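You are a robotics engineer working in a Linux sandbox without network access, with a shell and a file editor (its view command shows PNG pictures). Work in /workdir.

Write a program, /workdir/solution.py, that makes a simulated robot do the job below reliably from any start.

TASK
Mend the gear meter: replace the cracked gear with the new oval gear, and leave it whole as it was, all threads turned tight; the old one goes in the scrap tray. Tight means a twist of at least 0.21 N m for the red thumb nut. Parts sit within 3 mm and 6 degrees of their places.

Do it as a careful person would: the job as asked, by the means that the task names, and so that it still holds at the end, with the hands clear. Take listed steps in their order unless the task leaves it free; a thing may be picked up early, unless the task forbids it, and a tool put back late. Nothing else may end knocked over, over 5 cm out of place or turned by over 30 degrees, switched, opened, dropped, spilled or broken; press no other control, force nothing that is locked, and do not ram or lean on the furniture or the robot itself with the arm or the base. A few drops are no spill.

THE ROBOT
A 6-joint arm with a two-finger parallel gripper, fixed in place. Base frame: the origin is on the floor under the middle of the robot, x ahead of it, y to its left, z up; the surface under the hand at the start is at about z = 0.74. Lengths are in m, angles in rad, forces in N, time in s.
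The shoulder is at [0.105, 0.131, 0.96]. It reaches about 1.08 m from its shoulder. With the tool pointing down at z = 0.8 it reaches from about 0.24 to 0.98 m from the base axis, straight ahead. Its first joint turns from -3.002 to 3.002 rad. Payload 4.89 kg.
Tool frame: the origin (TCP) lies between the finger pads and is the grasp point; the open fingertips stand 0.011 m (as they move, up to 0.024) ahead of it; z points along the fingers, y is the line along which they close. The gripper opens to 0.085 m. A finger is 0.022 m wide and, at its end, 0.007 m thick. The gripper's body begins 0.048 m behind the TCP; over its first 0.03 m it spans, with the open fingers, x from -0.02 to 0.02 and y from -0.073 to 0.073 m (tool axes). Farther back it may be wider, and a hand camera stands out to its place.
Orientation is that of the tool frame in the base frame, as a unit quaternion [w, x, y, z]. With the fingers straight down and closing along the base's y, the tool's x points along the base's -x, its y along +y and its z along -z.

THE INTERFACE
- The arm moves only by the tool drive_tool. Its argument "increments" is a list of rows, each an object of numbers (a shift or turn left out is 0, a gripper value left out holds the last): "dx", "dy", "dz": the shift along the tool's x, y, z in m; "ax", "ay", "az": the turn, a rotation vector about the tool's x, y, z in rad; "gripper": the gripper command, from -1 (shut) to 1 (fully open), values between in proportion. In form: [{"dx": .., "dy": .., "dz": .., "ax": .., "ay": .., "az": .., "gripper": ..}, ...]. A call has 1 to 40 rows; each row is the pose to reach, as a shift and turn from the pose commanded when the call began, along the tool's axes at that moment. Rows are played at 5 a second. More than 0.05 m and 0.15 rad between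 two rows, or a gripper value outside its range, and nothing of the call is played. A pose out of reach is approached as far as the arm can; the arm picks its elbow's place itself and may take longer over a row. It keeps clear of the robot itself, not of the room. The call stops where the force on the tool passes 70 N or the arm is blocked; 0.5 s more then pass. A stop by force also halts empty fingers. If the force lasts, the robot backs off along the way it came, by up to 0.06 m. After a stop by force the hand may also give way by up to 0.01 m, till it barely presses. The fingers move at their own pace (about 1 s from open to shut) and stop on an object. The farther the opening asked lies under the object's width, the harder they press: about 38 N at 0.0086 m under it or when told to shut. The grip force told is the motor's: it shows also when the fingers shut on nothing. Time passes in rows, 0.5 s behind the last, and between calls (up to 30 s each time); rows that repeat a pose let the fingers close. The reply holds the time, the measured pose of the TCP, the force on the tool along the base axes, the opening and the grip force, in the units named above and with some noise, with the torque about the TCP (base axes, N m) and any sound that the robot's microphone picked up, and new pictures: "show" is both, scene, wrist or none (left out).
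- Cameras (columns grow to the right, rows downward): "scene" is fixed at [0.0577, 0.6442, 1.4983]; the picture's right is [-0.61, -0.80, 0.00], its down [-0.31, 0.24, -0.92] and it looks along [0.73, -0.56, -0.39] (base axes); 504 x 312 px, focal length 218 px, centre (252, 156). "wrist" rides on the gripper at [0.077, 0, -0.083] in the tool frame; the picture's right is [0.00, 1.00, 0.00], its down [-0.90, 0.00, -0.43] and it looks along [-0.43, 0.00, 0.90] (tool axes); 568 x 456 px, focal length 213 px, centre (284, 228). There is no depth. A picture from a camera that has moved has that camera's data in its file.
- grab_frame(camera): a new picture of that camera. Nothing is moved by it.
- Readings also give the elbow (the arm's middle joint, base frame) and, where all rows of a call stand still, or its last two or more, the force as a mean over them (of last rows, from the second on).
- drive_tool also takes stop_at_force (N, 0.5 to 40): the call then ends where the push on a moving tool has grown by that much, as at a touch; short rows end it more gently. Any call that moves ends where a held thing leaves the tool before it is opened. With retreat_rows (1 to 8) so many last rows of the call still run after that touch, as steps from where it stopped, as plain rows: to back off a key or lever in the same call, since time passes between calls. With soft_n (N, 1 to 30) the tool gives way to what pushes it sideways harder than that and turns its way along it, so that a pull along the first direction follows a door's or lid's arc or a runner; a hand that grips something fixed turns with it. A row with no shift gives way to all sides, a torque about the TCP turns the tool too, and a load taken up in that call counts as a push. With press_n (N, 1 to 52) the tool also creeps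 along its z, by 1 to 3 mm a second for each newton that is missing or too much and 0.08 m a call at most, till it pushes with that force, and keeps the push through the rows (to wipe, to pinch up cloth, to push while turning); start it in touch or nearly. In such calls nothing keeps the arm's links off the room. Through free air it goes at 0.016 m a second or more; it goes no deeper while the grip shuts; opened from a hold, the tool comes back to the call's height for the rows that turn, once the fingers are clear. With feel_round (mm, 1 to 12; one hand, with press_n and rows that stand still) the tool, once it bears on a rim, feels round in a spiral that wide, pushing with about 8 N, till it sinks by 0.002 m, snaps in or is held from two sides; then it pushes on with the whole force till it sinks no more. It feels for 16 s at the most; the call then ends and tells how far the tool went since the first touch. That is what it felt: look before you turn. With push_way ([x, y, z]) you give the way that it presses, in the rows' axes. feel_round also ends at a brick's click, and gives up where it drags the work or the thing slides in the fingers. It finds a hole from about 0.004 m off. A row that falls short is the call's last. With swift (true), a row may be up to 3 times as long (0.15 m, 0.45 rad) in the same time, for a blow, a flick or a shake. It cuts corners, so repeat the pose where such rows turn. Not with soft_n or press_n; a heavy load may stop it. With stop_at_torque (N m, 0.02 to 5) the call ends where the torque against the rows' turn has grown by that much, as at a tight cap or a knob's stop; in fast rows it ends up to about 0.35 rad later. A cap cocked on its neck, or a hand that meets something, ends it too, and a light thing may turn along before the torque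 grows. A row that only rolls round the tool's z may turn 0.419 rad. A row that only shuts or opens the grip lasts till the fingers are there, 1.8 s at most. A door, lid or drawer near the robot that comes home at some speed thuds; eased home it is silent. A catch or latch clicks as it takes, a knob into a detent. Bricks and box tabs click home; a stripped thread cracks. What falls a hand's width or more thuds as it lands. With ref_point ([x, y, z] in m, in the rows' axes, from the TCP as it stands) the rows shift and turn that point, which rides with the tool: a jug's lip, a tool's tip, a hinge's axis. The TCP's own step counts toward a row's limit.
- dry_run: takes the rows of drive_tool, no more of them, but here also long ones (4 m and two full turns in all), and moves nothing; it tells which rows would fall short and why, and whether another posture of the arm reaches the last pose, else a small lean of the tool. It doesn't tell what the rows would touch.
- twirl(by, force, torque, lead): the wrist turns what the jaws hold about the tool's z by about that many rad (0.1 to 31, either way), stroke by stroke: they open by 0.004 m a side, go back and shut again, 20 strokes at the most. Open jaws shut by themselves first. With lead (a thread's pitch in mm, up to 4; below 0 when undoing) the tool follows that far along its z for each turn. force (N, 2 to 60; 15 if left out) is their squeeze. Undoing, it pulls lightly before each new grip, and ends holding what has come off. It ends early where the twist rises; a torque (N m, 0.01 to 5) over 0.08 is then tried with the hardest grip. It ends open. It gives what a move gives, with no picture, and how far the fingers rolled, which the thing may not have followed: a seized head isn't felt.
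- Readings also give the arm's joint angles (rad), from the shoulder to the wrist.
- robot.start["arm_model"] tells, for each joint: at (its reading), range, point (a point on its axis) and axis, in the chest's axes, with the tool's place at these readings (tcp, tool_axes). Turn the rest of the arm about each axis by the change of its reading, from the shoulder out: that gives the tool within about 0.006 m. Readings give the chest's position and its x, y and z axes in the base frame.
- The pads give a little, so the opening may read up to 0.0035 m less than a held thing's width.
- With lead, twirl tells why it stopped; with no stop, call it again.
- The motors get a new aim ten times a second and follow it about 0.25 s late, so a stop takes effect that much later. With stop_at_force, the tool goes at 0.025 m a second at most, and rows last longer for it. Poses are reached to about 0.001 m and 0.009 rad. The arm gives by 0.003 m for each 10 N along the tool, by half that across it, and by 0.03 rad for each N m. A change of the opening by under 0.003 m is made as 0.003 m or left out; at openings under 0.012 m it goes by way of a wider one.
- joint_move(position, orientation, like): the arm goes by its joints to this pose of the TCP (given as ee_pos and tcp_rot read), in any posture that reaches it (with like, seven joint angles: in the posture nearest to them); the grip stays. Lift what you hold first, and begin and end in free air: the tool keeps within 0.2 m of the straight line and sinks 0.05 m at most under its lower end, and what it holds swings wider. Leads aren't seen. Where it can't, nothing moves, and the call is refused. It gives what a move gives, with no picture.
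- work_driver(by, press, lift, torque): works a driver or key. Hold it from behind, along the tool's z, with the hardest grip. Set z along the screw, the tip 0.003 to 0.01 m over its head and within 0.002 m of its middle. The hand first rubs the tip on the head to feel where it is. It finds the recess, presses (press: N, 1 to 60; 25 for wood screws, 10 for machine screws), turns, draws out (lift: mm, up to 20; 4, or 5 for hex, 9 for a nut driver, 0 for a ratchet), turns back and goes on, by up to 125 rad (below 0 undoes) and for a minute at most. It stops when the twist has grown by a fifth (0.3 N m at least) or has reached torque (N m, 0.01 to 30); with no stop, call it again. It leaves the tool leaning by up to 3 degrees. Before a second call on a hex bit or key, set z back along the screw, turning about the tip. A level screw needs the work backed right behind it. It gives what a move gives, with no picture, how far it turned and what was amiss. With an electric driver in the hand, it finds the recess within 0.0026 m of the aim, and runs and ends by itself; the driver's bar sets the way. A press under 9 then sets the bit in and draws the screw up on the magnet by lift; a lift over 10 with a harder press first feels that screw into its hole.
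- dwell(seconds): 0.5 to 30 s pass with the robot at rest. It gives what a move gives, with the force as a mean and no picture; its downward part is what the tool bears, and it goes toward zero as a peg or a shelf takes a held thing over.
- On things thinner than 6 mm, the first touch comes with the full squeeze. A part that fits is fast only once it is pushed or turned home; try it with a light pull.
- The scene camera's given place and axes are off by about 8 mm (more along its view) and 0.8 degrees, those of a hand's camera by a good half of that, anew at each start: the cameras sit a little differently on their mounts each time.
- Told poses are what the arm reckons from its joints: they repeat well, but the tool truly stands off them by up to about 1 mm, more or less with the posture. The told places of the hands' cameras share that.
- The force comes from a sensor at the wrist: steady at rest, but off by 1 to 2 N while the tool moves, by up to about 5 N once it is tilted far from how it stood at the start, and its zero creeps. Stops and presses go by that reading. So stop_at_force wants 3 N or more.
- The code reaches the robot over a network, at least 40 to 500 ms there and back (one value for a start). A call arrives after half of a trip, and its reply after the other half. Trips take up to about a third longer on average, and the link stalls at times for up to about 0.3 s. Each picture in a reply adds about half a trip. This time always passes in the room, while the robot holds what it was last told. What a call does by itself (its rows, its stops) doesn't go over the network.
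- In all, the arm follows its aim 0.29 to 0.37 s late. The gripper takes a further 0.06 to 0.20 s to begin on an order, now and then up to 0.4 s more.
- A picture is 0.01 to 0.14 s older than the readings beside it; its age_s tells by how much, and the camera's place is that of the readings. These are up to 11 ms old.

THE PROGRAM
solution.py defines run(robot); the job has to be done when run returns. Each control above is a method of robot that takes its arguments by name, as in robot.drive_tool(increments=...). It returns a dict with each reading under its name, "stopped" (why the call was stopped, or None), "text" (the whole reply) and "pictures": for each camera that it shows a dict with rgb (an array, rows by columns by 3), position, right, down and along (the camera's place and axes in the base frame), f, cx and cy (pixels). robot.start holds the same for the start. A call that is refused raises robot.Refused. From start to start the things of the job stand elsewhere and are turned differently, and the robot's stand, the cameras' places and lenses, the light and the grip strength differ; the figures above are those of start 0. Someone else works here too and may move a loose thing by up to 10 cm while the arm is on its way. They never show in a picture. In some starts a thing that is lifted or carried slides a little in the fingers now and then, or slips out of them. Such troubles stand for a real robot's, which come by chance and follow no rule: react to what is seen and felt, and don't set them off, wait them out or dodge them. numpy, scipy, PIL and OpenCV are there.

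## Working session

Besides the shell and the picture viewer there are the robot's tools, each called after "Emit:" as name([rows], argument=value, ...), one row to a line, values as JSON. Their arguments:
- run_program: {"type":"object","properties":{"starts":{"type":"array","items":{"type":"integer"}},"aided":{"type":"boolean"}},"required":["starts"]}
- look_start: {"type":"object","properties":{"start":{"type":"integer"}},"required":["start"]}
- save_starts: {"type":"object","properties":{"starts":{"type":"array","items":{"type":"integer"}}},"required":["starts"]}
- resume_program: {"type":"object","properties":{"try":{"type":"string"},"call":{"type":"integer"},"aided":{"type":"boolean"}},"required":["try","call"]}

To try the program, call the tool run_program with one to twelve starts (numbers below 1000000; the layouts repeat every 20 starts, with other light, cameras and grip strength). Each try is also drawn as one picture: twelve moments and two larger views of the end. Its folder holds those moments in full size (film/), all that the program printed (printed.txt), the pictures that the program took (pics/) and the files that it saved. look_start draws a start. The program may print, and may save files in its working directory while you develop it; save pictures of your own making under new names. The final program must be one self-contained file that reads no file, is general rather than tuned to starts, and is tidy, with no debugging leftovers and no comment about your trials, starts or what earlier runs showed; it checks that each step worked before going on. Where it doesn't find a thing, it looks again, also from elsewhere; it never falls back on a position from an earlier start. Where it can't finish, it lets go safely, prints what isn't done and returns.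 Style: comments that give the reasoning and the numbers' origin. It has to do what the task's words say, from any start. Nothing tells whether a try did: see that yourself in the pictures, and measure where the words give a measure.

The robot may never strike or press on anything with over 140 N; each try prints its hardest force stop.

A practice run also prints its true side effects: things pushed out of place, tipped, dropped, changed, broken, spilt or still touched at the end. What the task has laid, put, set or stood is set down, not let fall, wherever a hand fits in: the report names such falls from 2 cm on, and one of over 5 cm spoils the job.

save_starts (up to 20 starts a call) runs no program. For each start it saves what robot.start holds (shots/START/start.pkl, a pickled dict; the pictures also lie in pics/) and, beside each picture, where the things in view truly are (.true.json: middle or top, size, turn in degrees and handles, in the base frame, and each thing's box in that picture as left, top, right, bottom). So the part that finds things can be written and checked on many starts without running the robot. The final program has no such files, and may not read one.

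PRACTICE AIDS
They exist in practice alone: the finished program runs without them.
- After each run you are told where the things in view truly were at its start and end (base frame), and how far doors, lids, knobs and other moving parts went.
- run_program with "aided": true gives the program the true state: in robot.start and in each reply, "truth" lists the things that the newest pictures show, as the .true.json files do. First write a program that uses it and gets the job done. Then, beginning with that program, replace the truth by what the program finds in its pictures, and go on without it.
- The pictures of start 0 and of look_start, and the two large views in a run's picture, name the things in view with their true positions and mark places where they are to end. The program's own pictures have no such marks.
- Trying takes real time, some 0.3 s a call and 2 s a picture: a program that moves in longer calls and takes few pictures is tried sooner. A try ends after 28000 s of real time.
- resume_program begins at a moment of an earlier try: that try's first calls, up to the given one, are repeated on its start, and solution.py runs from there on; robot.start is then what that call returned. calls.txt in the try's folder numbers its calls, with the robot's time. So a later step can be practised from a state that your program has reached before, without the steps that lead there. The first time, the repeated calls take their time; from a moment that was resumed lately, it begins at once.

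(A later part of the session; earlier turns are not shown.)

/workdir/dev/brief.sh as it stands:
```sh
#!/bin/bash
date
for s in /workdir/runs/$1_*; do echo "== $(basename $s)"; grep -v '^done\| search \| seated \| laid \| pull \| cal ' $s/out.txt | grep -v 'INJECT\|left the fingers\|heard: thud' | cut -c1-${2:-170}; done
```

```bash
cd /workdir && sed -i "s/| cut/| grep -v 'INJECT\\\\|left the fingers\\\\|heard: thud' | cut/" dev/brief.sh && dev/brief.sh 020
```

```text
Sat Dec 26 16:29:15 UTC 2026
== 020_start108
    93 LOST right nut [43.5, -34.6, 106.1] yaw 0.2 tilt 0
    179 LOST counter head [-0.2, 0.1, 109.3] yaw -0.1 tilt 0
    209 LOST bearing cover [80.6, -75.5, 105.9] yaw -0.0 tilt 0
    263 LOST cracked gear [214.1, 50.7, 115.1] yaw -0.0 tilt 0
    308 LOST new gear [-185.3, 157.7, 114.7] yaw -24.5 tilt 0
    381 LOST bearing cover [142.2, -171.6, 73.2] yaw -0.0 tilt 0
right nut: it has been moved; looking again
    471 LOST right nut [34.0, -206.3, 7.2] yaw -30.4 tilt 0
END 497 1184.1
== 020_start111
    56 LOST left nut [-40.4, -103.2, 106.0] yaw -0.1 tilt 0
    146 LOST bearing cover [26.8, -25.3, 106.2] yaw 0.3 tilt 0
    273 LOST cracked gear [-15.3, 0.3, 114.0] yaw -0.0 tilt 0
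    374 LOST bearing cover [-1.1, 0.0, 106.1] yaw -0.0 tilt 0
    444 LOST right nut [35.8, -171.7, 106.4] yaw 0.2 tilt 0
END 473 1078.8
== 020_start112
    90 LOST right nut [42.7, -34.1, 105.7] yaw -0.3 tilt 0
    192 LOST bearing cover [107.4, -100.7, 105.8] yaw -0.0 tilt 0
    224 LOST sealing plate [0.1, -0.3, 102.9] yaw -0.0 tilt 0
    240 LOST sealing plate [271.4, -117.5, 29.3] yaw 0.3 tilt 0
new gear: it has been moved; looking again
    300 LOST new gear [-16.4, -141.7, 15.5] yaw -140.7 tilt 0
    353 LOST sealing plate [-51.5, -23.5, 102.2] yaw -0.0 tilt 1
sealing plate: the fingers met something; looking again
    381 LOST sealing plate [-110.5, -60.3, 9.3] yaw -178.7 tilt 5
    453 LOST bearing cover [114.2, -173.0, 105.9] yaw -0.2 tilt 0
    496 LOST counter head [-108.1, -103.8, 108.7] yaw -1.8 tilt 0
END 574 1443.0
== 020_start113
    56 LOST left nut [-44.9, 0.3, 106.0] yaw 0.1 tilt 0
    137 LOST bearing cover [26.8, -24.9, 106.1] yaw -0.3 tilt 0
bearing cover: it has been moved; looking again
    184 LOST bearing cover [199.7, -229.8, 7.3] yaw 179.9 tilt 178
    303 LOST cracked gear [23.0, 8.8, 114.1] yaw 0.0 tilt 0
    444 LOST counter head [0.7, -0.8, 108.1] yaw 0.1 tilt 0
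    464 LOST left nut [-32.4, -208.6, 105.5] yaw -0.2 tilt 0
END 516 1165.9
== 020_start114
    53 LOST left nut [-40.7, -103.6, 106.5] yaw -0.3 tilt 0
    124 LOST counter head [-68.8, -90.2, 109.5] yaw -0.1 tilt 0
    159 LOST bearing cover [26.9, -25.2, 106.2] yaw -0.3 tilt 0
    212 LOST bearing cover [202.1, -230.0, 118.0] yaw 180.0 tilt 178
    268 LOST sealing plate [-0.3, 0.4, 102.9] yaw 0.1 tilt 0
    303 LOST cracked gear [214.9, 49.5, 114.5] yaw -0.5 tilt 0
    348 LOST new gear [-15.0, -0.4, 112.9] yaw -0.2 tilt 0
    410 LOST bearing cover [134.8, -125.5, 105.6] yaw 0.5 tilt 0
    427 LOST bearing cover [107.4, -98.4, 105.6] yaw 7.1 tilt 0
    494 LOST left nut [-36.0, -203.8, 40.5] yaw 0.1 tilt 0
END 544 1403.7
== 020_start115
    88 LOST right nut [34.1, -206.1, 32.2] yaw -0.2 tilt 0
    110 LOST right nut [5.2, -210.9, 30.1] yaw -76.9 tilt 179
    215 LOST counter head [-27.0, -25.3, 109.3] yaw 0.4 tilt 0
counter head: the fingers had no room, so it was drawn out; looking again
    235 LOST counter head [-45.5, -175.2, 10.0] yaw 14.7 tilt 0
    291 LOST bearing cover [18.7, -30.7, 106.4] yaw 0.3 tilt 0
Stopped, because the bearing cover isn't to be found. Not done: take off the bearing cover; take off the sealing plate; put the cracked gear in the scrap tray; fit the ne
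END 342 1029.6
```

```bash
cd /workdir; ls; ls runs | tail -20; wc -l dev/parts/*; cat dev/brief.sh; cat runs/020_start115/out.txt | tail -60
```

```text
dev
pics
runs
shots
solution.py
start0
016_start23
016_start36
017_start101
017_start36
018_start23
018_start36
019_start104
019_start105
019_start106
019_start107
019_start108
019_start109
019_start110
019_start117
020_start108
020_start111
020_start112
020_start113
020_start114
020_start115
  130 dev/parts/a_geometry.py
  111 dev/parts/b_models.py
  298 dev/parts/c_vision.py
  141 dev/parts/d_arm.py
  700 dev/parts/e_job.py
 1380 total
#!/bin/bash
date
for s in /workdir/runs/$1_*; do echo "== $(basename $s)"; grep -v '^done\| search \| seated \| laid \| pull \| cal ' $s/out.txt | grep -v 'INJECT\|left the fingers\|heard: thud' | cut -c1-${2:-170}; done
    2 search red 1  [-183.6, 736.4, 45.0] yaw 11.2 tilt 0 m0.65 c0.92 e0.151
    4 search red 1  [-184.6, 739.9, 43.4] yaw 11.2 tilt 0 m0.74 c1.00 e0.179
    20 cal [4.4, 4.5, 2.9, -6.5, 4.6, 0.8, -4.7, 8.3, 3.2] 0.69 [770.   40.4]
    20 search red 3  [214.8, 49.9, 11.9] yaw -0.0 tilt 0 m0.66 c1.00 e0.154
    20 search white 3  [22.7, -101.7, 16.0] yaw 162.5 tilt 0 m0.70 c0.85 e0.127
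done: find the meter
    54 laid left nut True [-35.9, -205.8, 7.2] yaw -0.0 tilt 0
done: unscrew the left nut
right nut: it left the fingers; looking again
    88 LOST right nut [34.1, -206.1, 32.2] yaw -0.2 tilt 0
    99 search red 4 T [4.3, -210.1, 7.8] yaw -76.9 tilt 179 m0.73 c1.00 e0.159
    107 INJECT right nut
right nut: it left the fingers; looking again
    110 LOST right nut [5.2, -210.9, 30.1] yaw -76.9 tilt 179
    121 search red 4 T [5.7, -192.4, 8.3] yaw 14.0 tilt 180 m0.73 c1.00 e0.171
    135 laid right nut False [199.6, -230.6, 8.4] yaw 14.4 tilt 180
    146 search red 4 T [199.8, -230.0, 8.2] yaw 155.1 tilt 180 m0.70 c1.00 e0.158
    157 laid right nut False [200.0, -230.0, 14.0] yaw 100.1 tilt 95
    168 search red 4 T [198.9, -232.4, 12.8] yaw 90.3 tilt 90 m0.68 c1.00 e0.130
    179 laid right nut False [200.2, -229.5, 7.9] yaw 106.5 tilt 5
    190 search red 4 T [197.5, -229.5, 7.3] yaw 66.9 tilt 4 m0.80 c1.00 e0.128
    202 laid right nut True [34.0, -205.8, 7.2] yaw 0.3 tilt 0
done: unscrew the right nut
    212 INJECT counter head
counter head: it left the fingers; looking again
    215 LOST counter head [-27.0, -25.3, 109.3] yaw 0.4 tilt 0
    225 search dark 4 T [-46.0, -175.8, 9.5] yaw 14.8 tilt 0 m0.68 c1.00 e0.185
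    229 search dark 2  [-45.6, -175.2, 10.8] yaw 14.8 tilt 0 m0.74 c1.00 e0.178
counter head: the fingers had no room, so it was drawn out; looking again
    235 LOST counter head [-45.5, -175.2, 10.0] yaw 14.7 tilt 0
    246 search dark 4 T [-62.2, -139.8, 9.8] yaw 14.8 tilt 1 m0.74 c1.00 e0.205
    257 laid counter head False [-199.2, -125.3, 18.6] yaw -0.2 tilt 0
    268 search dark 4 T [-199.9, -125.9, 8.7] yaw -0.0 tilt 1 m0.70 c1.00 e0.191
    279 laid counter head True [122.1, -125.9, 10.0] yaw 0.1 tilt 0
done: take off the counter head
    288 INJECT bearing cover
bearing cover: it left the fingers; looking again
    291 LOST bearing cover [18.7, -30.7, 106.4] yaw 0.3 tilt 0
    301 search grey 4 T [-33.1, 147.3, 3.6] yaw 11.1 tilt 131 m0.43 c1.00 e0.029
    307 search grey 3 T [-125.4, 150.4, 40.3] yaw -16.6 tilt 116 m0.55 c1.00 e0.081
    315 search grey 4 T [-105.5, 165.6, 20.6] yaw 178.3 tilt 89 m0.47 c1.00 e0.068
    325 search grey 5 T [-164.7, -256.1, -0.9] yaw 8.0 tilt 100 m0.54 c1.00 e0.047
    333 search grey 4 T [-123.7, -261.0, -24.8] yaw -176.8 tilt 92 m0.53 c1.00 e0.100
    341 search grey 4 T [-143.5, -261.4, 4.2] yaw -179.8 tilt 101 m0.47 c1.00 e0.055
Stopped, because the bearing cover isn't to be found. Not done: take off the bearing cover; take off the sealing plate; put the cracked gear in the scrap tray; fit the new gear; put back the sealing plate; put back the bearing cover; put back the counter head; screw on the left nut; screw on the right nut.
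END 342 1029.6
```

```bash
cd /workdir; cat dev/parts/a_geometry* dev/parts/b_models*
```

```text
import math

import cv2
import numpy as np
from scipy.optimize import least_squares
from scipy.spatial.transform import Rotation

MM = 0.001


# ---------------------------------------------------------------- poses (4 x 4 matrices)

def pose(x=0.0, y=0.0, z=0.0, yaw=0.0, pitch=0.0, roll=0.0):
    result = np.eye(4)
    result[:3, :3] = Rotation.from_euler("ZYX", [yaw, pitch, roll]).as_matrix()
    result[:3, 3] = x, y, z
    return result


def twist(six):
    """The pose for a shift (first three) and a rotation vector (last three)."""
    result = np.eye(4)
    result[:3, :3] = cv2.Rodrigues(np.array(six[3:], float))[0]
    result[:3, 3] = six[:3]
    return result


def untwist(frame):
    return np.r_[frame[:3, 3], Rotation.from_matrix(frame[:3, :3]).as_rotvec()]


def inverse(frame):
    return np.linalg.inv(frame)


def apply(frame, points):
    return np.asarray(points) @ frame[:3, :3].T + frame[:3, 3]


def yaw_of(frame):
    return math.atan2(frame[1, 0], frame[0, 0])


def wrap(angle, period=2 * math.pi):
    return (angle + period / 2) % period - period / 2


# ---------------------------------------------------------------- shapes (made in mm)

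def oval(length, width, x=0.0, y=0.0, corners=24):
    angle = np.arange(corners) * 2 * math.pi / corners
    return np.c_[x + length / 2 * np.cos(angle), y + width / 2 * np.sin(angle)]


def disc(diameter, x=0.0, y=0.0):
    return oval(diameter, diameter, x, y, 24 if diameter > 20 else 12)


def rectangle(length, width, x=0.0, y=0.0, radius=0.0):
    points = []
    for quarter, (sx, sy) in enumerate(((1, 1), (-1, 1), (-1, -1), (1, -1))):
        for step in (range(4) if radius else (0,)):
            angle = (quarter + step / 3) * math.pi / 2
            points.append((x + sx * (length / 2 - radius) + radius * math.cos(angle),
                           y + sy * (width / 2 - radius) + radius * math.sin(angle)))
    return np.array(points)


class Prism:
    """A convex outline (anticlockwise), drawn out between two heights."""

    def __init__(self, outline, low, high):
        self.outline, self.low, self.high = outline * MM, low * MM, high * MM
        side = np.roll(self.outline, -1, 0) - self.outline
        side /= np.linalg.norm(side, axis=1, keepdims=True)
        self.normals = np.r_[np.c_[side[:, 1], -side[:, 0], 0 * side[:, 0]], [[0, 0, 1], [0, 0, -1]]]
        self.offsets = np.r_[(self.normals[:-2, :2] * self.outline).sum(1), self.high, -self.low]
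        self.corners = np.array([(*p, z) for z in (self.low, self.high) for p in self.outline])

    def depth(self, points):
        """How far each point lies inside; below zero, about its distance outside."""
        return (self.offsets - points @ self.normals.T).min(-1)

    def entry(self, eye, rays):
        """The multiple of each ray at which it enters (0.3 mm deep, so no graze), or infinity."""
        room = self.offsets - 0.3 * MM - self.normals @ eye
        rate = rays @ self.normals.T
        cut = room / np.where(np.abs(rate) < 1e-9, 1e-9, rate)
        enter = np.where(rate <= -1e-9, cut, 0).max(-1)
        return np.where(enter < np.where(rate > -1e-9, cut, np.inf).min(-1), enter, np.inf)


class Shape:
    """Solids, and flat marks (outline, height, +1 or -1 for the way they face) such as holes.
    Screens are solids that only hide. All edges are sampled every 2 mm or closer."""

    def __init__(self, solids, marks=(), screens=()):
        self.solids = [Prism(*solid) for solid in solids]
        self.screens = self.solids + [Prism(*solid) for solid in screens]
        self.corners = np.concatenate([solid.corners for solid in self.solids])
        up, edges = np.array([0.0, 0.0, 1.0]), []
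        for solid in self.solids:
            count = len(solid.outline)
            low, high = solid.corners[:count], solid.corners[count:]
            for i in range(count):
                side, before = solid.normals[i], solid.normals[(i - 1) % count]
                edges += [(high[i], high[(i + 1) % count], up, side, True),
                          (low[i], low[(i + 1) % count], -up, side, True),
                          (low[i], high[i], side, before, side @ before < 0.5)]
        for outline, height, facing in marks:
            ring = np.c_[outline, np.full(len(outline), height)] * MM
            edges += [(a, b, facing * up, facing * up, True) for a, b in zip(ring, np.roll(ring, -1, 0))]
        samples = []
        for a, b, *faces in edges:
            length = np.linalg.norm(b - a)
            count = math.ceil(length / (2 * MM))
            samples += [(a + (b - a) * (i + 0.5) / count, (b - a) / length, *faces) for i in range(count)]
        self.points, self.tangents, self.face_a, self.face_b, self.sharp = map(np.array, zip(*samples))

    def facing(self, eyes, which=slice(None)):
        """Which samples show from each eye: creases that face it, and outlines of round sides."""
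        points, a, b = self.points[which], self.face_a[which], self.face_b[which]
        front_a, front_b = eyes @ a.T > (points * a).sum(1), eyes @ b.T > (points * b).sum(1)
        return np.where(self.sharp[which], front_a | front_b, front_a ^ front_b)

    def edges_seen_from(self, eye):
        seen = np.flatnonzero(self.facing(eye))
        for solid in self.screens:
            seen = seen[solid.entry(eye, self.points[seen] - eye) >= 1]
        return self.points[seen], self.tangents[seen]


# ---------------------------------------------------------------- the meter and its parts
# Sizes are the meter's own, in mm. A part's origin is the middle of its underside. The meter's
# frame stands on the bench: x along the studs, y toward the back, z up.

STUD_X, STUD_TOP = 45, 85
SHAFT_X, SHAFT_TOP, POCKET_FLOOR, POCKET_TOP = 15.5, 47, 26, 42


def holes(diameter, x, height, facing):
    return [(disc(diameter, side * x), height, facing) for side in (-1, 1)]


def tray(length, width, height, wall=4):
    return ([(rectangle(length, width), 0, wall)]
            + [(rectangle(length, wall, 0, side * (width - wall) / 2), 0, height) for side in (-1, 1)]
            + [(rectangle(wall, width, side * (length - wall) / 2), 0, height) for side in (-1, 1)])


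class Kind:
    """What a thing looks like and where it can be held. Patches are points inside it that show its
    colour. A grip is a point between two faces, the axis across them and their distance; the axis
    "round" stands for any diameter."""

    def __init__(self, shape, colour, patches, grips=(), plate=False):
        self.shape, self.colour, self.patches = shape, colour, np.array(patches, float) * MM
        self.grips = [(np.array(point) * MM, axis, width * MM) for point, axis, width in grips]
        self.plate, self.size = plate, np.ptp(shape.corners, axis=0)
        self.height = self.size[2]
        self.middle = np.array([0, 0, self.height / 2])


def spread_over(xs, ys, z):
    return [(x, y, z) for x in xs for y in ys]


def gear(colour):
    shape = Shape([(oval(37.4, 23), 0, 16), (disc(12.8), 16, 31)], [(disc(5.6), 31, 1), (disc(5.6), 0, -1)])
    return Kind(shape, colour, spread_over((10, -10), (3, -3), 10) + [(4.5, 0, 27), (-4.5, 0, 27)],
                [((0, 0, 25), "round", 12.8), ((0, 0, 8), "y", 22.5)])


def flat_plate(length, width, height, marks, colour):
    grips = [((x, 0, height / 2), "y", width) for x in (0, 30, -30)]
    grips += [((x, side * (width / 2 - 6), height / 2), "z", height) for x in (0, 30, -30) for side in (1, -1)]
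    return Kind(Shape([(rectangle(length, width, radius=5), 0, height)], marks), colour,
                spread_over((0, -25, 25, -48, 48), (19, -19), height / 2), grips, plate=True)


NUT = Kind(Shape([(disc(27.6), 5.7, 14.4), (disc(16), 0, 5.7)], [(disc(8), 14.4, 1), (disc(8), 0, -1)]),
           "red", spread_over((7, -7), (7, -7), 10), [((0, 0, 10), "round", 27.5)])
NEW_GEAR, OLD_GEAR, ROTOR = gear("white"), gear("brown"), gear("blue")
SEALING = flat_plate(114, 56, 8, holes(9, STUD_X, 8, 1) + holes(14, SHAFT_X, 8, 1)
                     + holes(9, STUD_X, 0, -1) + holes(14, SHAFT_X, 0, -1), "green")
COVER = flat_plate(110, 52, 14, holes(9, STUD_X, 14, 1) + holes(9, STUD_X, 0, -1) + holes(14, SHAFT_X, 0, -1),
                   "grey")
COUNTER = Kind(Shape([(rectangle(110, 29.5, radius=5), 0, 6), (rectangle(39, 43), 0, 20)],
                     [(rectangle(32.5, 18.5, 0, 3), 20, 1)] + holes(9, STUD_X, 6, 1) + holes(9, STUD_X, 0, -1)),
               "dark", spread_over((35, -35, 50, -50), (9, -9), 3),
               [((0, 0, 10), "y", 44), ((38, 0, 3), "y", 30), ((-38, 0, 3), "y", 30),
                ((0, 15, 10), "z", 20), ((0, -15, 10), "z", 20)], plate=True)
SCRAP_TRAY = Kind(Shape(tray(120, 90, 22)), "red", spread_over((45, -45, 0), (30, -30), 3))

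BASE_PLATE = (rectangle(170, 96), 0, 6.5)
HOUSING = (rectangle(110, 52), 0, 42)
PIPES = (rectangle(26, 92), 0, 36)
STUDS = [(disc(8, side * STUD_X), 0, STUD_TOP) for side in (-1, 1)]
BODY = [Prism(*solid) for solid in (BASE_PLATE, HOUSING, PIPES, *STUDS)]
METER = Kind(Shape([(disc(27.6, side * STUD_X), 75.7, 84.4) for side in (-1, 1)]
                   + [(rectangle(110, 52, radius=5), 50, 64), (rectangle(110, 29.5, radius=5), 64, 70),
                      (rectangle(39, 43), 64, 84), BASE_PLATE],
                   holes(7.5, STUD_X, 84.4, 1) + [(rectangle(32.5, 18.5, 0, 3), 84, 1)],
                   [(rectangle(114, 56), 42, 50), HOUSING, PIPES]),
             "red", spread_over((52, 38, -38, -52), (7, -7), 82))


# ---------------------------------------------------------------- the hand

def tip_reach(opening):
    """How far the fingertips stand ahead of the TCP: they swing on links 57 mm long."""
    return 0.0106 + math.sqrt(0.057 ** 2 - (opening / 2 - 0.005) ** 2) - math.sqrt(0.057 ** 2 - 0.0375 ** 2)


def hand_solids(opening):
    """Pads, their links and the palm in the tool's frame, a little oversize."""
    half, tip = opening / MM / 2 - 1, tip_reach(opening) / MM + 1
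    return ([Prism(rectangle(width, thick, 0, side * (half + gap + thick / 2)), -90, tip - back)
             for side in (-1, 1) for width, thick, gap, back in ((24, 10, 0, 0), (24, 16, 0, 10), (40, 50, 4, 36))]
            + [Prism(rectangle(60, 100), -120, -46)])


def hand_points(opening):
    """Points on the skin of the fingers, their links, the palm and the camera, in the tool's frame."""
    half, tip = opening / MM / 2, tip_reach(opening) / MM
    fingers = [(x, side * (half + out), tip - back) for side in (-1, 1) for x in np.linspace(-11, 11, 5)
               for out, back in ((0, 0), (7, 0), (0, 6), (0, 12), (10, 12), (0, 24), (14, 24), (22, 38))]
    palm = [(x, y * (half + 31), z) for x in (-20, 0, 20) for y in np.linspace(-1, 1, 9) for z in (-48, -65)]
    wrist = [(*point, z) for point in oval(84, 84, corners=16) for z in (-85, -120)]
    camera = [(x, y, z) for x, z in ((55, -66), (75, -66), (98, -76)) for y in (-25, 0, 25)]
    return np.array(fingers + palm + wrist + camera) * MM


def hand(x, y, z, heading=0.0, tilt=0.0, lean=0.0):
    """The tool pointing down, closing along y, its camera toward -x; then tilted about the closing
    line (above zero the camera sinks), leant across that line, and turned."""
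    return pose(x, y, z, heading, roll=lean) @ pose(pitch=math.pi - tilt)


def heading_of(tool):
    return math.atan2(-tool[0, 1], tool[1, 1])
```

```bash
cd /workdir; cat dev/parts/c_vision*
```

```text
# ---------------------------------------------------------------- seeing

def balanced(rgb):
    """The picture scaled so that the grey bench reads about (1, 1, 1), whatever the light and the
    colour cast. The bench makes up the paler half of the rows above the fingers."""
    pixels = rgb[:len(rgb) * 11 // 20].reshape(-1, 3)
    paleness = pixels.min(1)
    return (rgb / (0.93 * np.median(pixels[paleness >= np.median(paleness)], axis=0))).astype(np.float32)


def colour_mask(rgb, colour):
    """Where a balanced picture has this colour."""
    r, g, b = cv2.split(rgb + 0.03)
    high, low = np.maximum(np.maximum(r, g), b), np.minimum(np.minimum(r, g), b)
    if colour == "white":
        return (high < 1.3 * low) & (g > 1.08 * cv2.blur(g, (41, 41)))
    return {"red": (r > 1.9 * g) & (r > 1.9 * b),
            "green": (g > 1.35 * r) & (g > 1.1 * b),
            "brown": (r > 1.15 * g) & (r < 1.9 * g) & (g > 1.2 * b),
            "blue": b > 1.5 * r,
            "dark": (high < 0.55) & (high < 1.6 * low),
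            "grey": (high < 1.3 * low) & (low > 0.3)}[colour]


def bearing_of_red(picture, height):
    """The direction from the base to the red things within reach on the bench, or None."""
    rows, columns = np.nonzero(colour_mask(balanced(picture["rgb"]), "red"))
    rays = np.c_[columns - picture["cx"], rows - picture["cy"], 0 * rows + picture["f"]]
    rays = rays @ np.array([picture["right"], picture["down"], picture["along"]])
    rays = rays[rays[:, 2] < 0]
    x, y, _ = (picture["position"] + rays * (height - picture["position"][2]) / rays[:, 2:]).T
    near = np.abs(np.hypot(x, y) - 0.7) < 0.3
    return np.median(np.arctan2(y, x)[near]) if near.sum() > 30 else None


class View:
    """One picture with its camera's pose, and per pixel the depth of known things that hide others."""

    DIRECTIONS = 8

    def __init__(self, picture, camera):
        self.camera, self.focal = camera, picture["f"]
        self.centre = np.array([picture["cx"], picture["cy"]]) - 0.5
        self.rgb = cv2.GaussianBlur(balanced(picture["rgb"]), (0, 0), 0.6)
        self.log = np.log(self.rgb + 0.3)  # an edge then counts the same in light and in shade
        self.depth = np.full(self.rgb.shape[:2], np.inf, np.float32)
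        self.depth[:4] = self.depth[-4:] = self.depth[:, :4] = self.depth[:, -4:] = 0
        self.masks, self.edge_maps = {}, None

    def pixels(self, points):
        """Pixels of points given in the camera's frame."""
        return points[..., :2] / np.maximum(points[..., 2:], 0.005) * self.focal + self.centre

    def cells(self, points):
        """Row and column of such points, and whether nothing known hides them."""
        pixel = np.rint(self.pixels(points)).astype(np.int32)
        cell = pixel[..., 1].clip(0, self.depth.shape[0] - 1), pixel[..., 0].clip(0, self.depth.shape[1] - 1)
        return cell, (points[..., 2] > 0.005) & (points[..., 2] < self.depth[cell] + 2 * MM)

    def screen(self, solids, frame):
        """Enters known solids, standing at this pose, as hiding what lies behind them."""
        to_camera = inverse(self.camera) @ frame
        back = inverse(to_camera)
        for solid in solids:
            (rows, columns), _ = self.cells(apply(to_camera, solid.corners))
            box = np.s_[rows.min():rows.max() + 1, columns.min():columns.max() + 1]
            row, column = np.mgrid[box]
            rays = np.dstack([column - self.centre[0], row - self.centre[1], 0 * row + self.focal]) / self.focal
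            self.depth[box] = np.minimum(self.depth[box], solid.entry(back[:3, 3], rays @ back[:3, :3].T))

    def mask(self, colour):
        if colour not in self.masks:
            self.masks[colour] = cv2.GaussianBlur(colour_mask(self.rgb, colour).astype(np.float32), (0, 0), 1.2)
        return self.masks[colour]

    def edges(self, shape, placed):
        """The visible edge samples of a shape placed in the camera's frame: points, pixels, normals."""
        points, tangents = shape.edges_seen_from(inverse(placed)[:3, 3])
        seen = self.cells(apply(placed, points))[1]
        points, tangents = points[seen], tangents[seen]
        pixels = self.pixels(apply(placed, points))
        along = self.pixels(apply(placed, points + 0.1 * MM * tangents)) - pixels
        along /= np.linalg.norm(along, axis=1, keepdims=True) + 1e-12
        return points, pixels, np.c_[along[:, 1], -along[:, 0]]

    def nearest_edge(self, pixels, normals, reach):
        """Along each normal: the offset of the best edge within about reach pixels, and its merit (0 to 1)."""
        end = math.ceil(2 * reach) + 1.5
        steps = np.arange(-end, end + 0.1, 0.5)
        at = (pixels[:, None] + normals[:, None] * steps[:, None]).astype(np.float32)
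        profile = cv2.remap(self.log, at[..., 0], at[..., 1], cv2.INTER_LINEAR, borderMode=cv2.BORDER_REPLICATE)
        slope = np.linalg.norm(profile[:, 2:] - profile[:, :-2], axis=2)
        before, peak, after, steps = slope[:, :-2], slope[:, 1:-1], slope[:, 2:], steps[2:-2]
        merit = ((peak >= before) & (peak > after)) * saturate(peak) * np.exp(-0.5 * (steps / reach) ** 2)
        best = np.arange(len(merit)), merit.argmax(1)
        bend = np.minimum(before[best] - 2 * peak[best] + after[best], -1e-6)
        return steps[best[1]] + 0.25 * np.clip((before[best] - after[best]) / bend, -1, 1), merit[best]

    def rough_edges(self, shape, poses):
        """For many poses at once: the summed edge strength near some 100 samples, and their number."""
        if self.edge_maps is None:
            soft = cv2.GaussianBlur(self.log, (0, 0), 0.8)
            dx, dy = (cv2.Sobel(soft, -1, *order, scale=1 / 8) for order in ((1, 0), (0, 1)))
            total, self.edge_maps = np.sqrt((dx ** 2 + dy ** 2).sum(2)) + 1e-6, []
            for angle in np.arange(self.DIRECTIONS) * math.pi / self.DIRECTIONS:
                across = np.linalg.norm(dy * math.cos(angle) - dx * math.sin(angle), axis=2)
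                strength = cv2.dilate(saturate(total) * (across / total) ** 8, np.ones((3, 3)))
                self.edge_maps.append(cv2.GaussianBlur(strength, (0, 0), 1.5))
            self.edge_maps = np.array(self.edge_maps)
        which = slice(None, None, max(1, len(shape.points) // 100) | 1)
        placed = (inverse(self.camera) @ poses).astype(np.float32)
        turn, shift = placed[:, :3, :3].transpose(0, 2, 1), placed[:, None, :3, 3]
        pose_of, sample = np.nonzero(shape.facing(-(shift @ placed[:, :3, :3])[:, 0], which))
        points = (shape.points[which].astype(np.float32) @ turn + shift)[pose_of, sample]
        along = (shape.tangents[which].astype(np.float32) @ turn)[pose_of, sample]
        along = along[:, :2] * points[:, 2:] - points[:, :2] * along[:, 2:]
        direction = np.rint(np.arctan2(along[:, 1], along[:, 0]) / math.pi * self.DIRECTIONS).astype(int)
        cell, seen = self.cells(points)
        strength = self.edge_maps[(direction % self.DIRECTIONS, *cell)]
        return np.array([np.bincount(pose_of, weights, len(poses)) for weights in (strength * seen, seen)])


def saturate(slope):
    """A step of 6 % per pixel is clearly above the grain; stronger ones count little more."""
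    return slope ** 2 / (slope ** 2 + 0.06 ** 2)


def fit(shape, views, place, spread, reaches=(4, 3, 2, 1.5, 1, 1)):
    """Draws a shape onto the pictures' edges. place(view, values) is its pose in that camera's
    frame; the values start at zero and are expected to be about as large as spread.
    Returns the values and the merit of every edge sample."""
    spread = np.array(spread, float)
    values, unit = np.zeros(len(spread)), np.eye(len(spread))
    for reach in reaches:
        rows = []
        for view in views:
            points, pixels, normals = view.edges(shape, place(view, values * spread))
            if len(points):
                moved = [view.pixels(apply(place(view, (values + 0.01 * u) * spread), points)) for u in unit]
                rates = ((np.array(moved) - pixels) * normals).sum(2).T / 0.01
                rows.append((rates, *view.nearest_edge(pixels, normals, reach)))
        if not rows:
            return values * spread, np.zeros(1)
        rates, offsets, merit = map(np.concatenate, zip(*rows))
        step = np.zeros(len(values))
        for _ in range(5):
            weight = merit / (1 + ((offsets - rates @ step) / (0.5 * reach)) ** 2)
            step = np.linalg.solve(rates.T @ (rates * weight[:, None]) + unit, rates.T @ (weight * offsets) - values)
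        values += step
    return values * spread, merit


def patches_at(kind, poses, which=slice(None)):
    return kind.patches[which] @ poses[:, :3, :3].transpose(0, 2, 1) + poses[:, None, :3, 3]


def colour_share(kind, views, poses, which=slice(None)):
    """For each pose, how much of the thing's visible patches has its colour."""
    points, coloured, count = patches_at(kind, poses, which), 0, 0
    for view in views:
        cell, seen = view.cells(apply(inverse(view.camera), points))
        coloured, count = coloured + (view.mask(kind.colour)[cell] * seen).sum(1), count + seen.sum(1)
    return coloured / np.maximum(count, 1)


def clear_of(obstacles, kind, poses):
    """For each pose, whether the thing stays out of these solids (each list of them with its pose)."""
    points, clear = patches_at(kind, poses), np.ones(len(poses), bool)
    for solids, placed in obstacles:
        near = np.flatnonzero(np.linalg.norm(poses[:, :2, 3] - placed[:2, 3], axis=1) < 0.1 + kind.size[0] / 2)
        local = apply(inverse(placed), points[near])
        for solid in solids:
            clear[near] &= (solid.depth(local) < MM).all(1)
    return clear


class Sighting:
    """A thing's pose as fitted from a guess. spread tells how far it may be off, in shifts (m) and
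    turns (rad) along the given axes (the frame's own if none) about the thing's middle."""

    def __init__(self, kind, views, guess, spread, axes=None):
        pivot = np.eye(4) if axes is None else axes.copy()
        pivot[:3, 3] = apply(guess, kind.middle)
        rest, inverses = inverse(pivot) @ guess, {view: inverse(view.camera) @ pivot for view in views}
        values, merit = fit(kind.shape, views, lambda view, six: inverses[view] @ twist(six) @ rest,
                            np.maximum(spread, 1e-6))
        self.pose = pivot @ twist(values) @ rest
        self.colour = colour_share(kind, views, self.pose[None])[0]
        self.match = merit.sum() / (len(merit) + 10)  # so that a few samples can't make a match
        # Between look-alike poses, each edge that is there speaks for one and each missing against.
        self.evidence = (merit * min(1, self.colour / 0.7) - 0.35).sum()


FLAT = (5 * MM, 5 * MM, 0, 0, 0, 0.1)
LEVEL = (5 * MM, 5 * MM, 5 * MM, 0, 0, 0.1)
FREE = (5 * MM, 5 * MM, 5 * MM, 0.1, 0.1, 0.1)


def best_of(count, scores, poses, kind):
    """The indices of the best poses, but only one for each centimetre of place and each lie."""
    order = np.argsort(-scores)
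    middles = poses[order, :3, :3] @ kind.middle + poses[order, :3, 3]
    cells = np.rint(np.c_[middles[:, :2] / 0.01, poses[order, 2, 2] * 1.4])
    return order[np.sort(np.unique(cells, axis=0, return_index=True)[1])[:count]]


def random_poses(kind, near, radius, tumbled, random, count=300000, lies=3000):
    """Poses on the bench or in a tray within radius of near. A part that has tumbled may also be
    on a side or upside down, or lean on something close to where it fell."""
    angles = np.c_[random.uniform(-math.pi, math.pi, lies), np.zeros((lies, 2))]
    leaning = (np.arange(lies) % 2 == 0) & tumbled
    if tumbled:
        angles[:, 2] = random.choice([0, math.pi / 2, math.pi], lies)
        angles[leaning] = random.normal((yaw_of(near), 0, 0), (0.3, 0.3, 1.5), (leaning.sum(), 3))
    turns = Rotation.from_euler("ZYX", angles).as_matrix()
    lowest = (turns[:, 2] @ kind.shape.corners.T).min(1)
    drawn = random.integers(lies, size=count)
    leaning = leaning[drawn]
    poses = np.tile(np.eye(4, dtype=np.float32), (count, 1, 1))
    poses[:, :3, :3] = turns[drawn]
    poses[:, :2, 3] = near[:2, 3] + np.where(leaning[:, None], random.normal(0, radius / 4, (count, 2)),
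                                            random.uniform(-radius, radius, (count, 2)))
    over_meter = (np.abs(poses[:, :2, 3]) < (0.08, 0.05)).all(1) & tumbled
    support = np.where(over_meter, STUD_TOP * MM, np.where(leaning, 0.02, 0.004))
    poses[:, 2, 3] = random.uniform(0, support) - lowest[drawn]
    return poses


def search(kind, views, near, radius, tumbled=False, possible=lambda poses: True):
    """The possible pose that fits best: random poses are sifted by colour, the best of them climb on
    a rough edge score, and the few winners are fitted exactly. None if the colour isn't there."""
    random = np.random.default_rng(0)
    poses = random_poses(kind, near, radius, tumbled, random)
    poses = poses[colour_share(kind, views, poses, slice(2)) > 0.6][:60000]
    if not len(poses):
        return None

    def score(poses):
        strength, count = np.concatenate([sum(view.rough_edges(kind.shape, batch) for view in views)
                                          for batch in np.array_split(poses, len(poses) // 4000 + 1)], axis=1)
        return strength / (count + 25 * len(views)) * colour_share(kind, views, poses) * possible(poses)

    scores = score(poses)
    levers = np.sqrt(kind.size @ kind.size - kind.size ** 2) / 2  # a turn moves the edges as far as a shift
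    scale = MM / np.r_[1, 1, 1, levers] * (1, 1, tumbled, tumbled, tumbled, 1)
    for keep, step in ((400, 8), (300, 6), (200, 5), (100, 4), (60, 3), (40, 3), (30, 2), (20, 1.5), (12, 1)):
        kept = best_of(keep, scores, poses, kind)
        trials = np.repeat(poses[kept], 40, axis=0)
        jitter = random.normal(size=(len(trials), 6)) * scale * step * (random.random((len(trials), 6)) < 0.6)
        middles = trials[:, :3, :3] @ kind.middle + trials[:, :3, 3] + jitter[:, :3]
        trials[:, :3, :3] = trials[:, :3, :3] @ Rotation.from_rotvec(jitter[:, 3:]).as_matrix()
        trials[:, :3, 3] = middles - trials[:, :3, :3] @ kind.middle
        poses, scores = np.r_[poses[kept], trials], np.r_[scores[kept], score(trials)]

    def best_fit(guesses):
        return max((Sighting(kind, views, guess, FREE if tumbled else FLAT) for guess in guesses),
                   key=lambda sighting: (np.all(possible(sighting.pose[None])), sighting.evidence))

    best = best_fit(poses[best_of(8, scores, poses, kind)].astype(float))
    # Turned end for end or over, most parts look nearly the same: let the details decide.
    twins = [pose(yaw=yaw) for yaw in (0, math.pi)]
    twins += [pose(z=kind.height, roll=math.pi) @ twin for twin in twins if tumbled]
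    best = best_fit(best.pose @ twin for twin in twins)
    return best if np.all(possible(best.pose[None])) else None


def fit_camera(views, facing):
    """The camera's mounting error (six values) and the meter's shift and turn (three) that suit all
    pictures, and the worst picture's match. Each picture is first searched alone, since the error
    can shift it by more than the distance between two edges."""
    spread = np.array([5 * MM] * 3 + [0.01] * 3 + [8 * MM, 8 * MM, 0.03])
    alone = [(view, seen.pose) for view in views if (seen := search(METER, [view], np.eye(4), 0.03))]

    def place(view, values):
        return inverse(view.camera @ twist(values[:6])) @ pose(*values[6:8], 0, values[8]) @ facing

    def misfit(values):
        offsets = [view.pixels(apply(place(view, values * spread), METER.patches))
                   - view.pixels(apply(inverse(view.camera) @ pose(*seen[:3, 3], wrap(yaw_of(seen), math.pi))
                                       @ facing, METER.patches)) for view, seen in alone]
        return np.r_[np.ravel(offsets) / 2, values]

    start = least_squares(misfit, np.zeros(9), loss="soft_l1").x * spread
    values = start + fit(METER.shape, views, lambda view, more: place(view, start + more), spread,
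                         (4, 3, 3, 2, 2, 1.5, 1, 1, 1))[0]
    return values, min(view.nearest_edge(*view.edges(METER.shape, place(view, values))[1:], 1)[1].mean()
                       for view in views)


def bare_bench(view, xs, ys):
    """Which cells of this grid on the bench are in view, grey and free of edges."""
    soft = cv2.GaussianBlur(view.log, (0, 0), 1.2)
    slope = np.sqrt(sum((cv2.Sobel(soft, -1, *order, scale=1 / 8) ** 2).sum(2) for order in ((1, 0), (0, 1))))
    bare = colour_mask(np.exp(soft) - 0.3, "grey") & (slope < 0.04)
    cell, seen = view.cells(apply(inverse(view.camera), np.dstack([xs, ys, 0 * xs])))
    return cv2.erode(bare.astype(np.uint8), np.ones((3, 3)))[cell] * seen
```

```bash
cd /workdir; cat dev/parts/d_arm*
```

```text
# ---------------------------------------------------------------- the arm

class Trouble(Exception):
    """A step didn't work; it may after another look."""


class Failure(Exception):
    """The job can't be finished."""


def gripper(opening):
    return float(np.clip(opening / 0.085 * 2 - 1, -1, 1))


class Arm:
    """Moves and pictures in a work frame. Every move starts from the measured pose, so no error adds up."""

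    def __init__(self, robot):
        self.robot, self.reply = robot, robot.start
        self.frame = np.eye(4)  # the work frame in the base frame
        self.mount = np.eye(4)  # the true camera in the frame of the told one
        self.load = None  # the width of what is held

    @property
    def tool(self):
        w, x, y, z = self.reply["tcp_rot"]
        return inverse(self.frame) @ twist(np.r_[self.reply["ee_pos"], Rotation.from_quat([x, y, z, w]).as_rotvec()])

    @property
    def opening(self):
        return self.reply["gripper_width"]

    def drive(self, rows, **options):
        """Plays rows and tells whether something stopped them."""
        self.reply = self.robot.drive_tool(increments=rows, **options)
        if self.load and self.opening < self.load - 4 * MM:
            self.load = None
            raise Trouble("it left the fingers")
        return bool(self.reply["stopped"])

    def wrist_angle(self, tool):
        """The tool's heading in the base frame, and the one that has the last joint in mid range:
        pointing away from the base, less 0.28 rad for the shoulder's offset."""
        in_base = self.frame @ tool
        middle = math.atan2(in_base[1, 3], in_base[0, 3]) - 0.28
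        return middle + wrap(heading_of(in_base) - middle), middle

    def can_turn_to(self, tool):
        heading, middle = self.wrist_angle(tool)
        return abs(heading - middle) < 2.7

    def rows_to(self, goal, step):
        """Rows along the straight line to goal; a turn goes the way that avoids the wrist's stop."""
        start = self.tool
        swing = self.wrist_angle(goal)[0] - self.wrist_angle(start)[0]
        rest = untwist(inverse(start) @ pose(yaw=-swing) @ goal)[3:]
        shift = goal[:3, 3] - start[:3, 3]
        count = math.ceil(max(np.linalg.norm(shift) / step, (abs(swing) + np.linalg.norm(rest)) / 0.14, 1))
        waypoints = []
        for share in np.arange(1, count + 1) / count:
            waypoint = pose(yaw=swing * share) @ start @ twist(np.r_[0, 0, 0, rest * share])
            waypoint[:3, 3] = start[:3, 3] + shift * share
            waypoints.append(waypoint)
        return self.rows_through(waypoints)

    def rows_through(self, waypoints):
        back = inverse(self.tool)
        return [dict(zip(("dx", "dy", "dz", "ax", "ay", "az"), untwist(back @ waypoint).tolist()))
                for waypoint in waypoints]

    def miss(self, goal):
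        """Distance and angle from the tool to goal."""
        off = untwist(inverse(self.tool) @ goal)
        return np.linalg.norm(off[:3]), np.linalg.norm(off[3:])

    def move(self, goal, opening=None, within=0.005):
        """Goes through free air. The miss of a move, up to 1 mm, is taken out by one more if it matters."""
        for _ in range(3):
            while True:
                rows = self.rows_to(goal, 0.04)
                if opening is not None:
                    rows[0]["gripper"] = gripper(opening)
                played = rows[:21]  # less than a half turn, which a rotation vector could not tell apart
                before = self.miss(goal)
                if self.drive(played + played[-1:]):
                    raise Trouble("the arm met something")
                if len(played) == len(rows) or np.allclose(before, self.miss(goal), atol=0.01):
                    break
            distance, angle = self.miss(goal)
            if distance < within and angle < 15 * within:
                return
        if distance > 0.005 or angle > 0.06:
            raise Trouble("the arm doesn't reach there")

    def feel(self, goal, force):
        """Goes slowly toward goal and tells whether it met that force on the way."""
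        step = max(2 * MM, self.miss(goal)[0] / 30)
        rows = self.rows_to(goal, step)
        return self.drive(rows + rows[-1:], stop_at_force=force)

    def travel(self, goal, height=0.125, opening=None, within=0.005):
        """Up to at least height (by default the fingertips clear the studs by 15 mm), over, and down."""
        here = self.tool
        if here[2, 3] < height - 0.005:
            self.move(pose(z=height - here[2, 3]) @ here)
        if goal[2, 3] < height - 0.005:
            self.move(pose(z=height - goal[2, 3]) @ goal, opening)
        self.move(goal, opening, within)

    def open(self, opening):
        self.load = None
        self.drive([{"gripper": gripper(opening)}] * 2)

    def close_on(self, width):
        """Grips with full force, and checks by the opening that it holds what it should."""
        self.drive([{"gripper": -1}] * 2)
        if abs(self.opening - width) > 3.5 * MM:
            raise Trouble(f"the fingers closed to {self.opening / MM:.0f} mm, not {width / MM:.0f} mm")
        self.load = self.opening

    def twist_reading(self, rows):
        """The torque about the vertical, taken at rest after these rows."""
        self.drive(rows + rows[-1:] * 3)
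        return self.reply["torque"][2]

    def look(self):
        """A picture; the row that stands still makes sure that it is newer than the last move."""
        self.drive([{}], show="wrist")
        picture = self.reply["pictures"]["wrist"]
        axes = np.c_[picture["right"], picture["down"], picture["along"]]
        told = twist(np.r_[picture["position"], Rotation.from_matrix(axes).as_rotvec()])
        view = View(picture, inverse(self.frame) @ told @ self.mount)
        view.screen(hand_solids(self.opening), self.tool)
        return view

    def look_from(self, x, y, z, heading=0.0):
        """A picture with the camera (0.077 m beside and 0.083 m above the TCP) at this place."""
        self.travel(pose(x, y, z, heading) @ hand(0.077, 0, -0.083), opening=0.085)
        return self.look()
```

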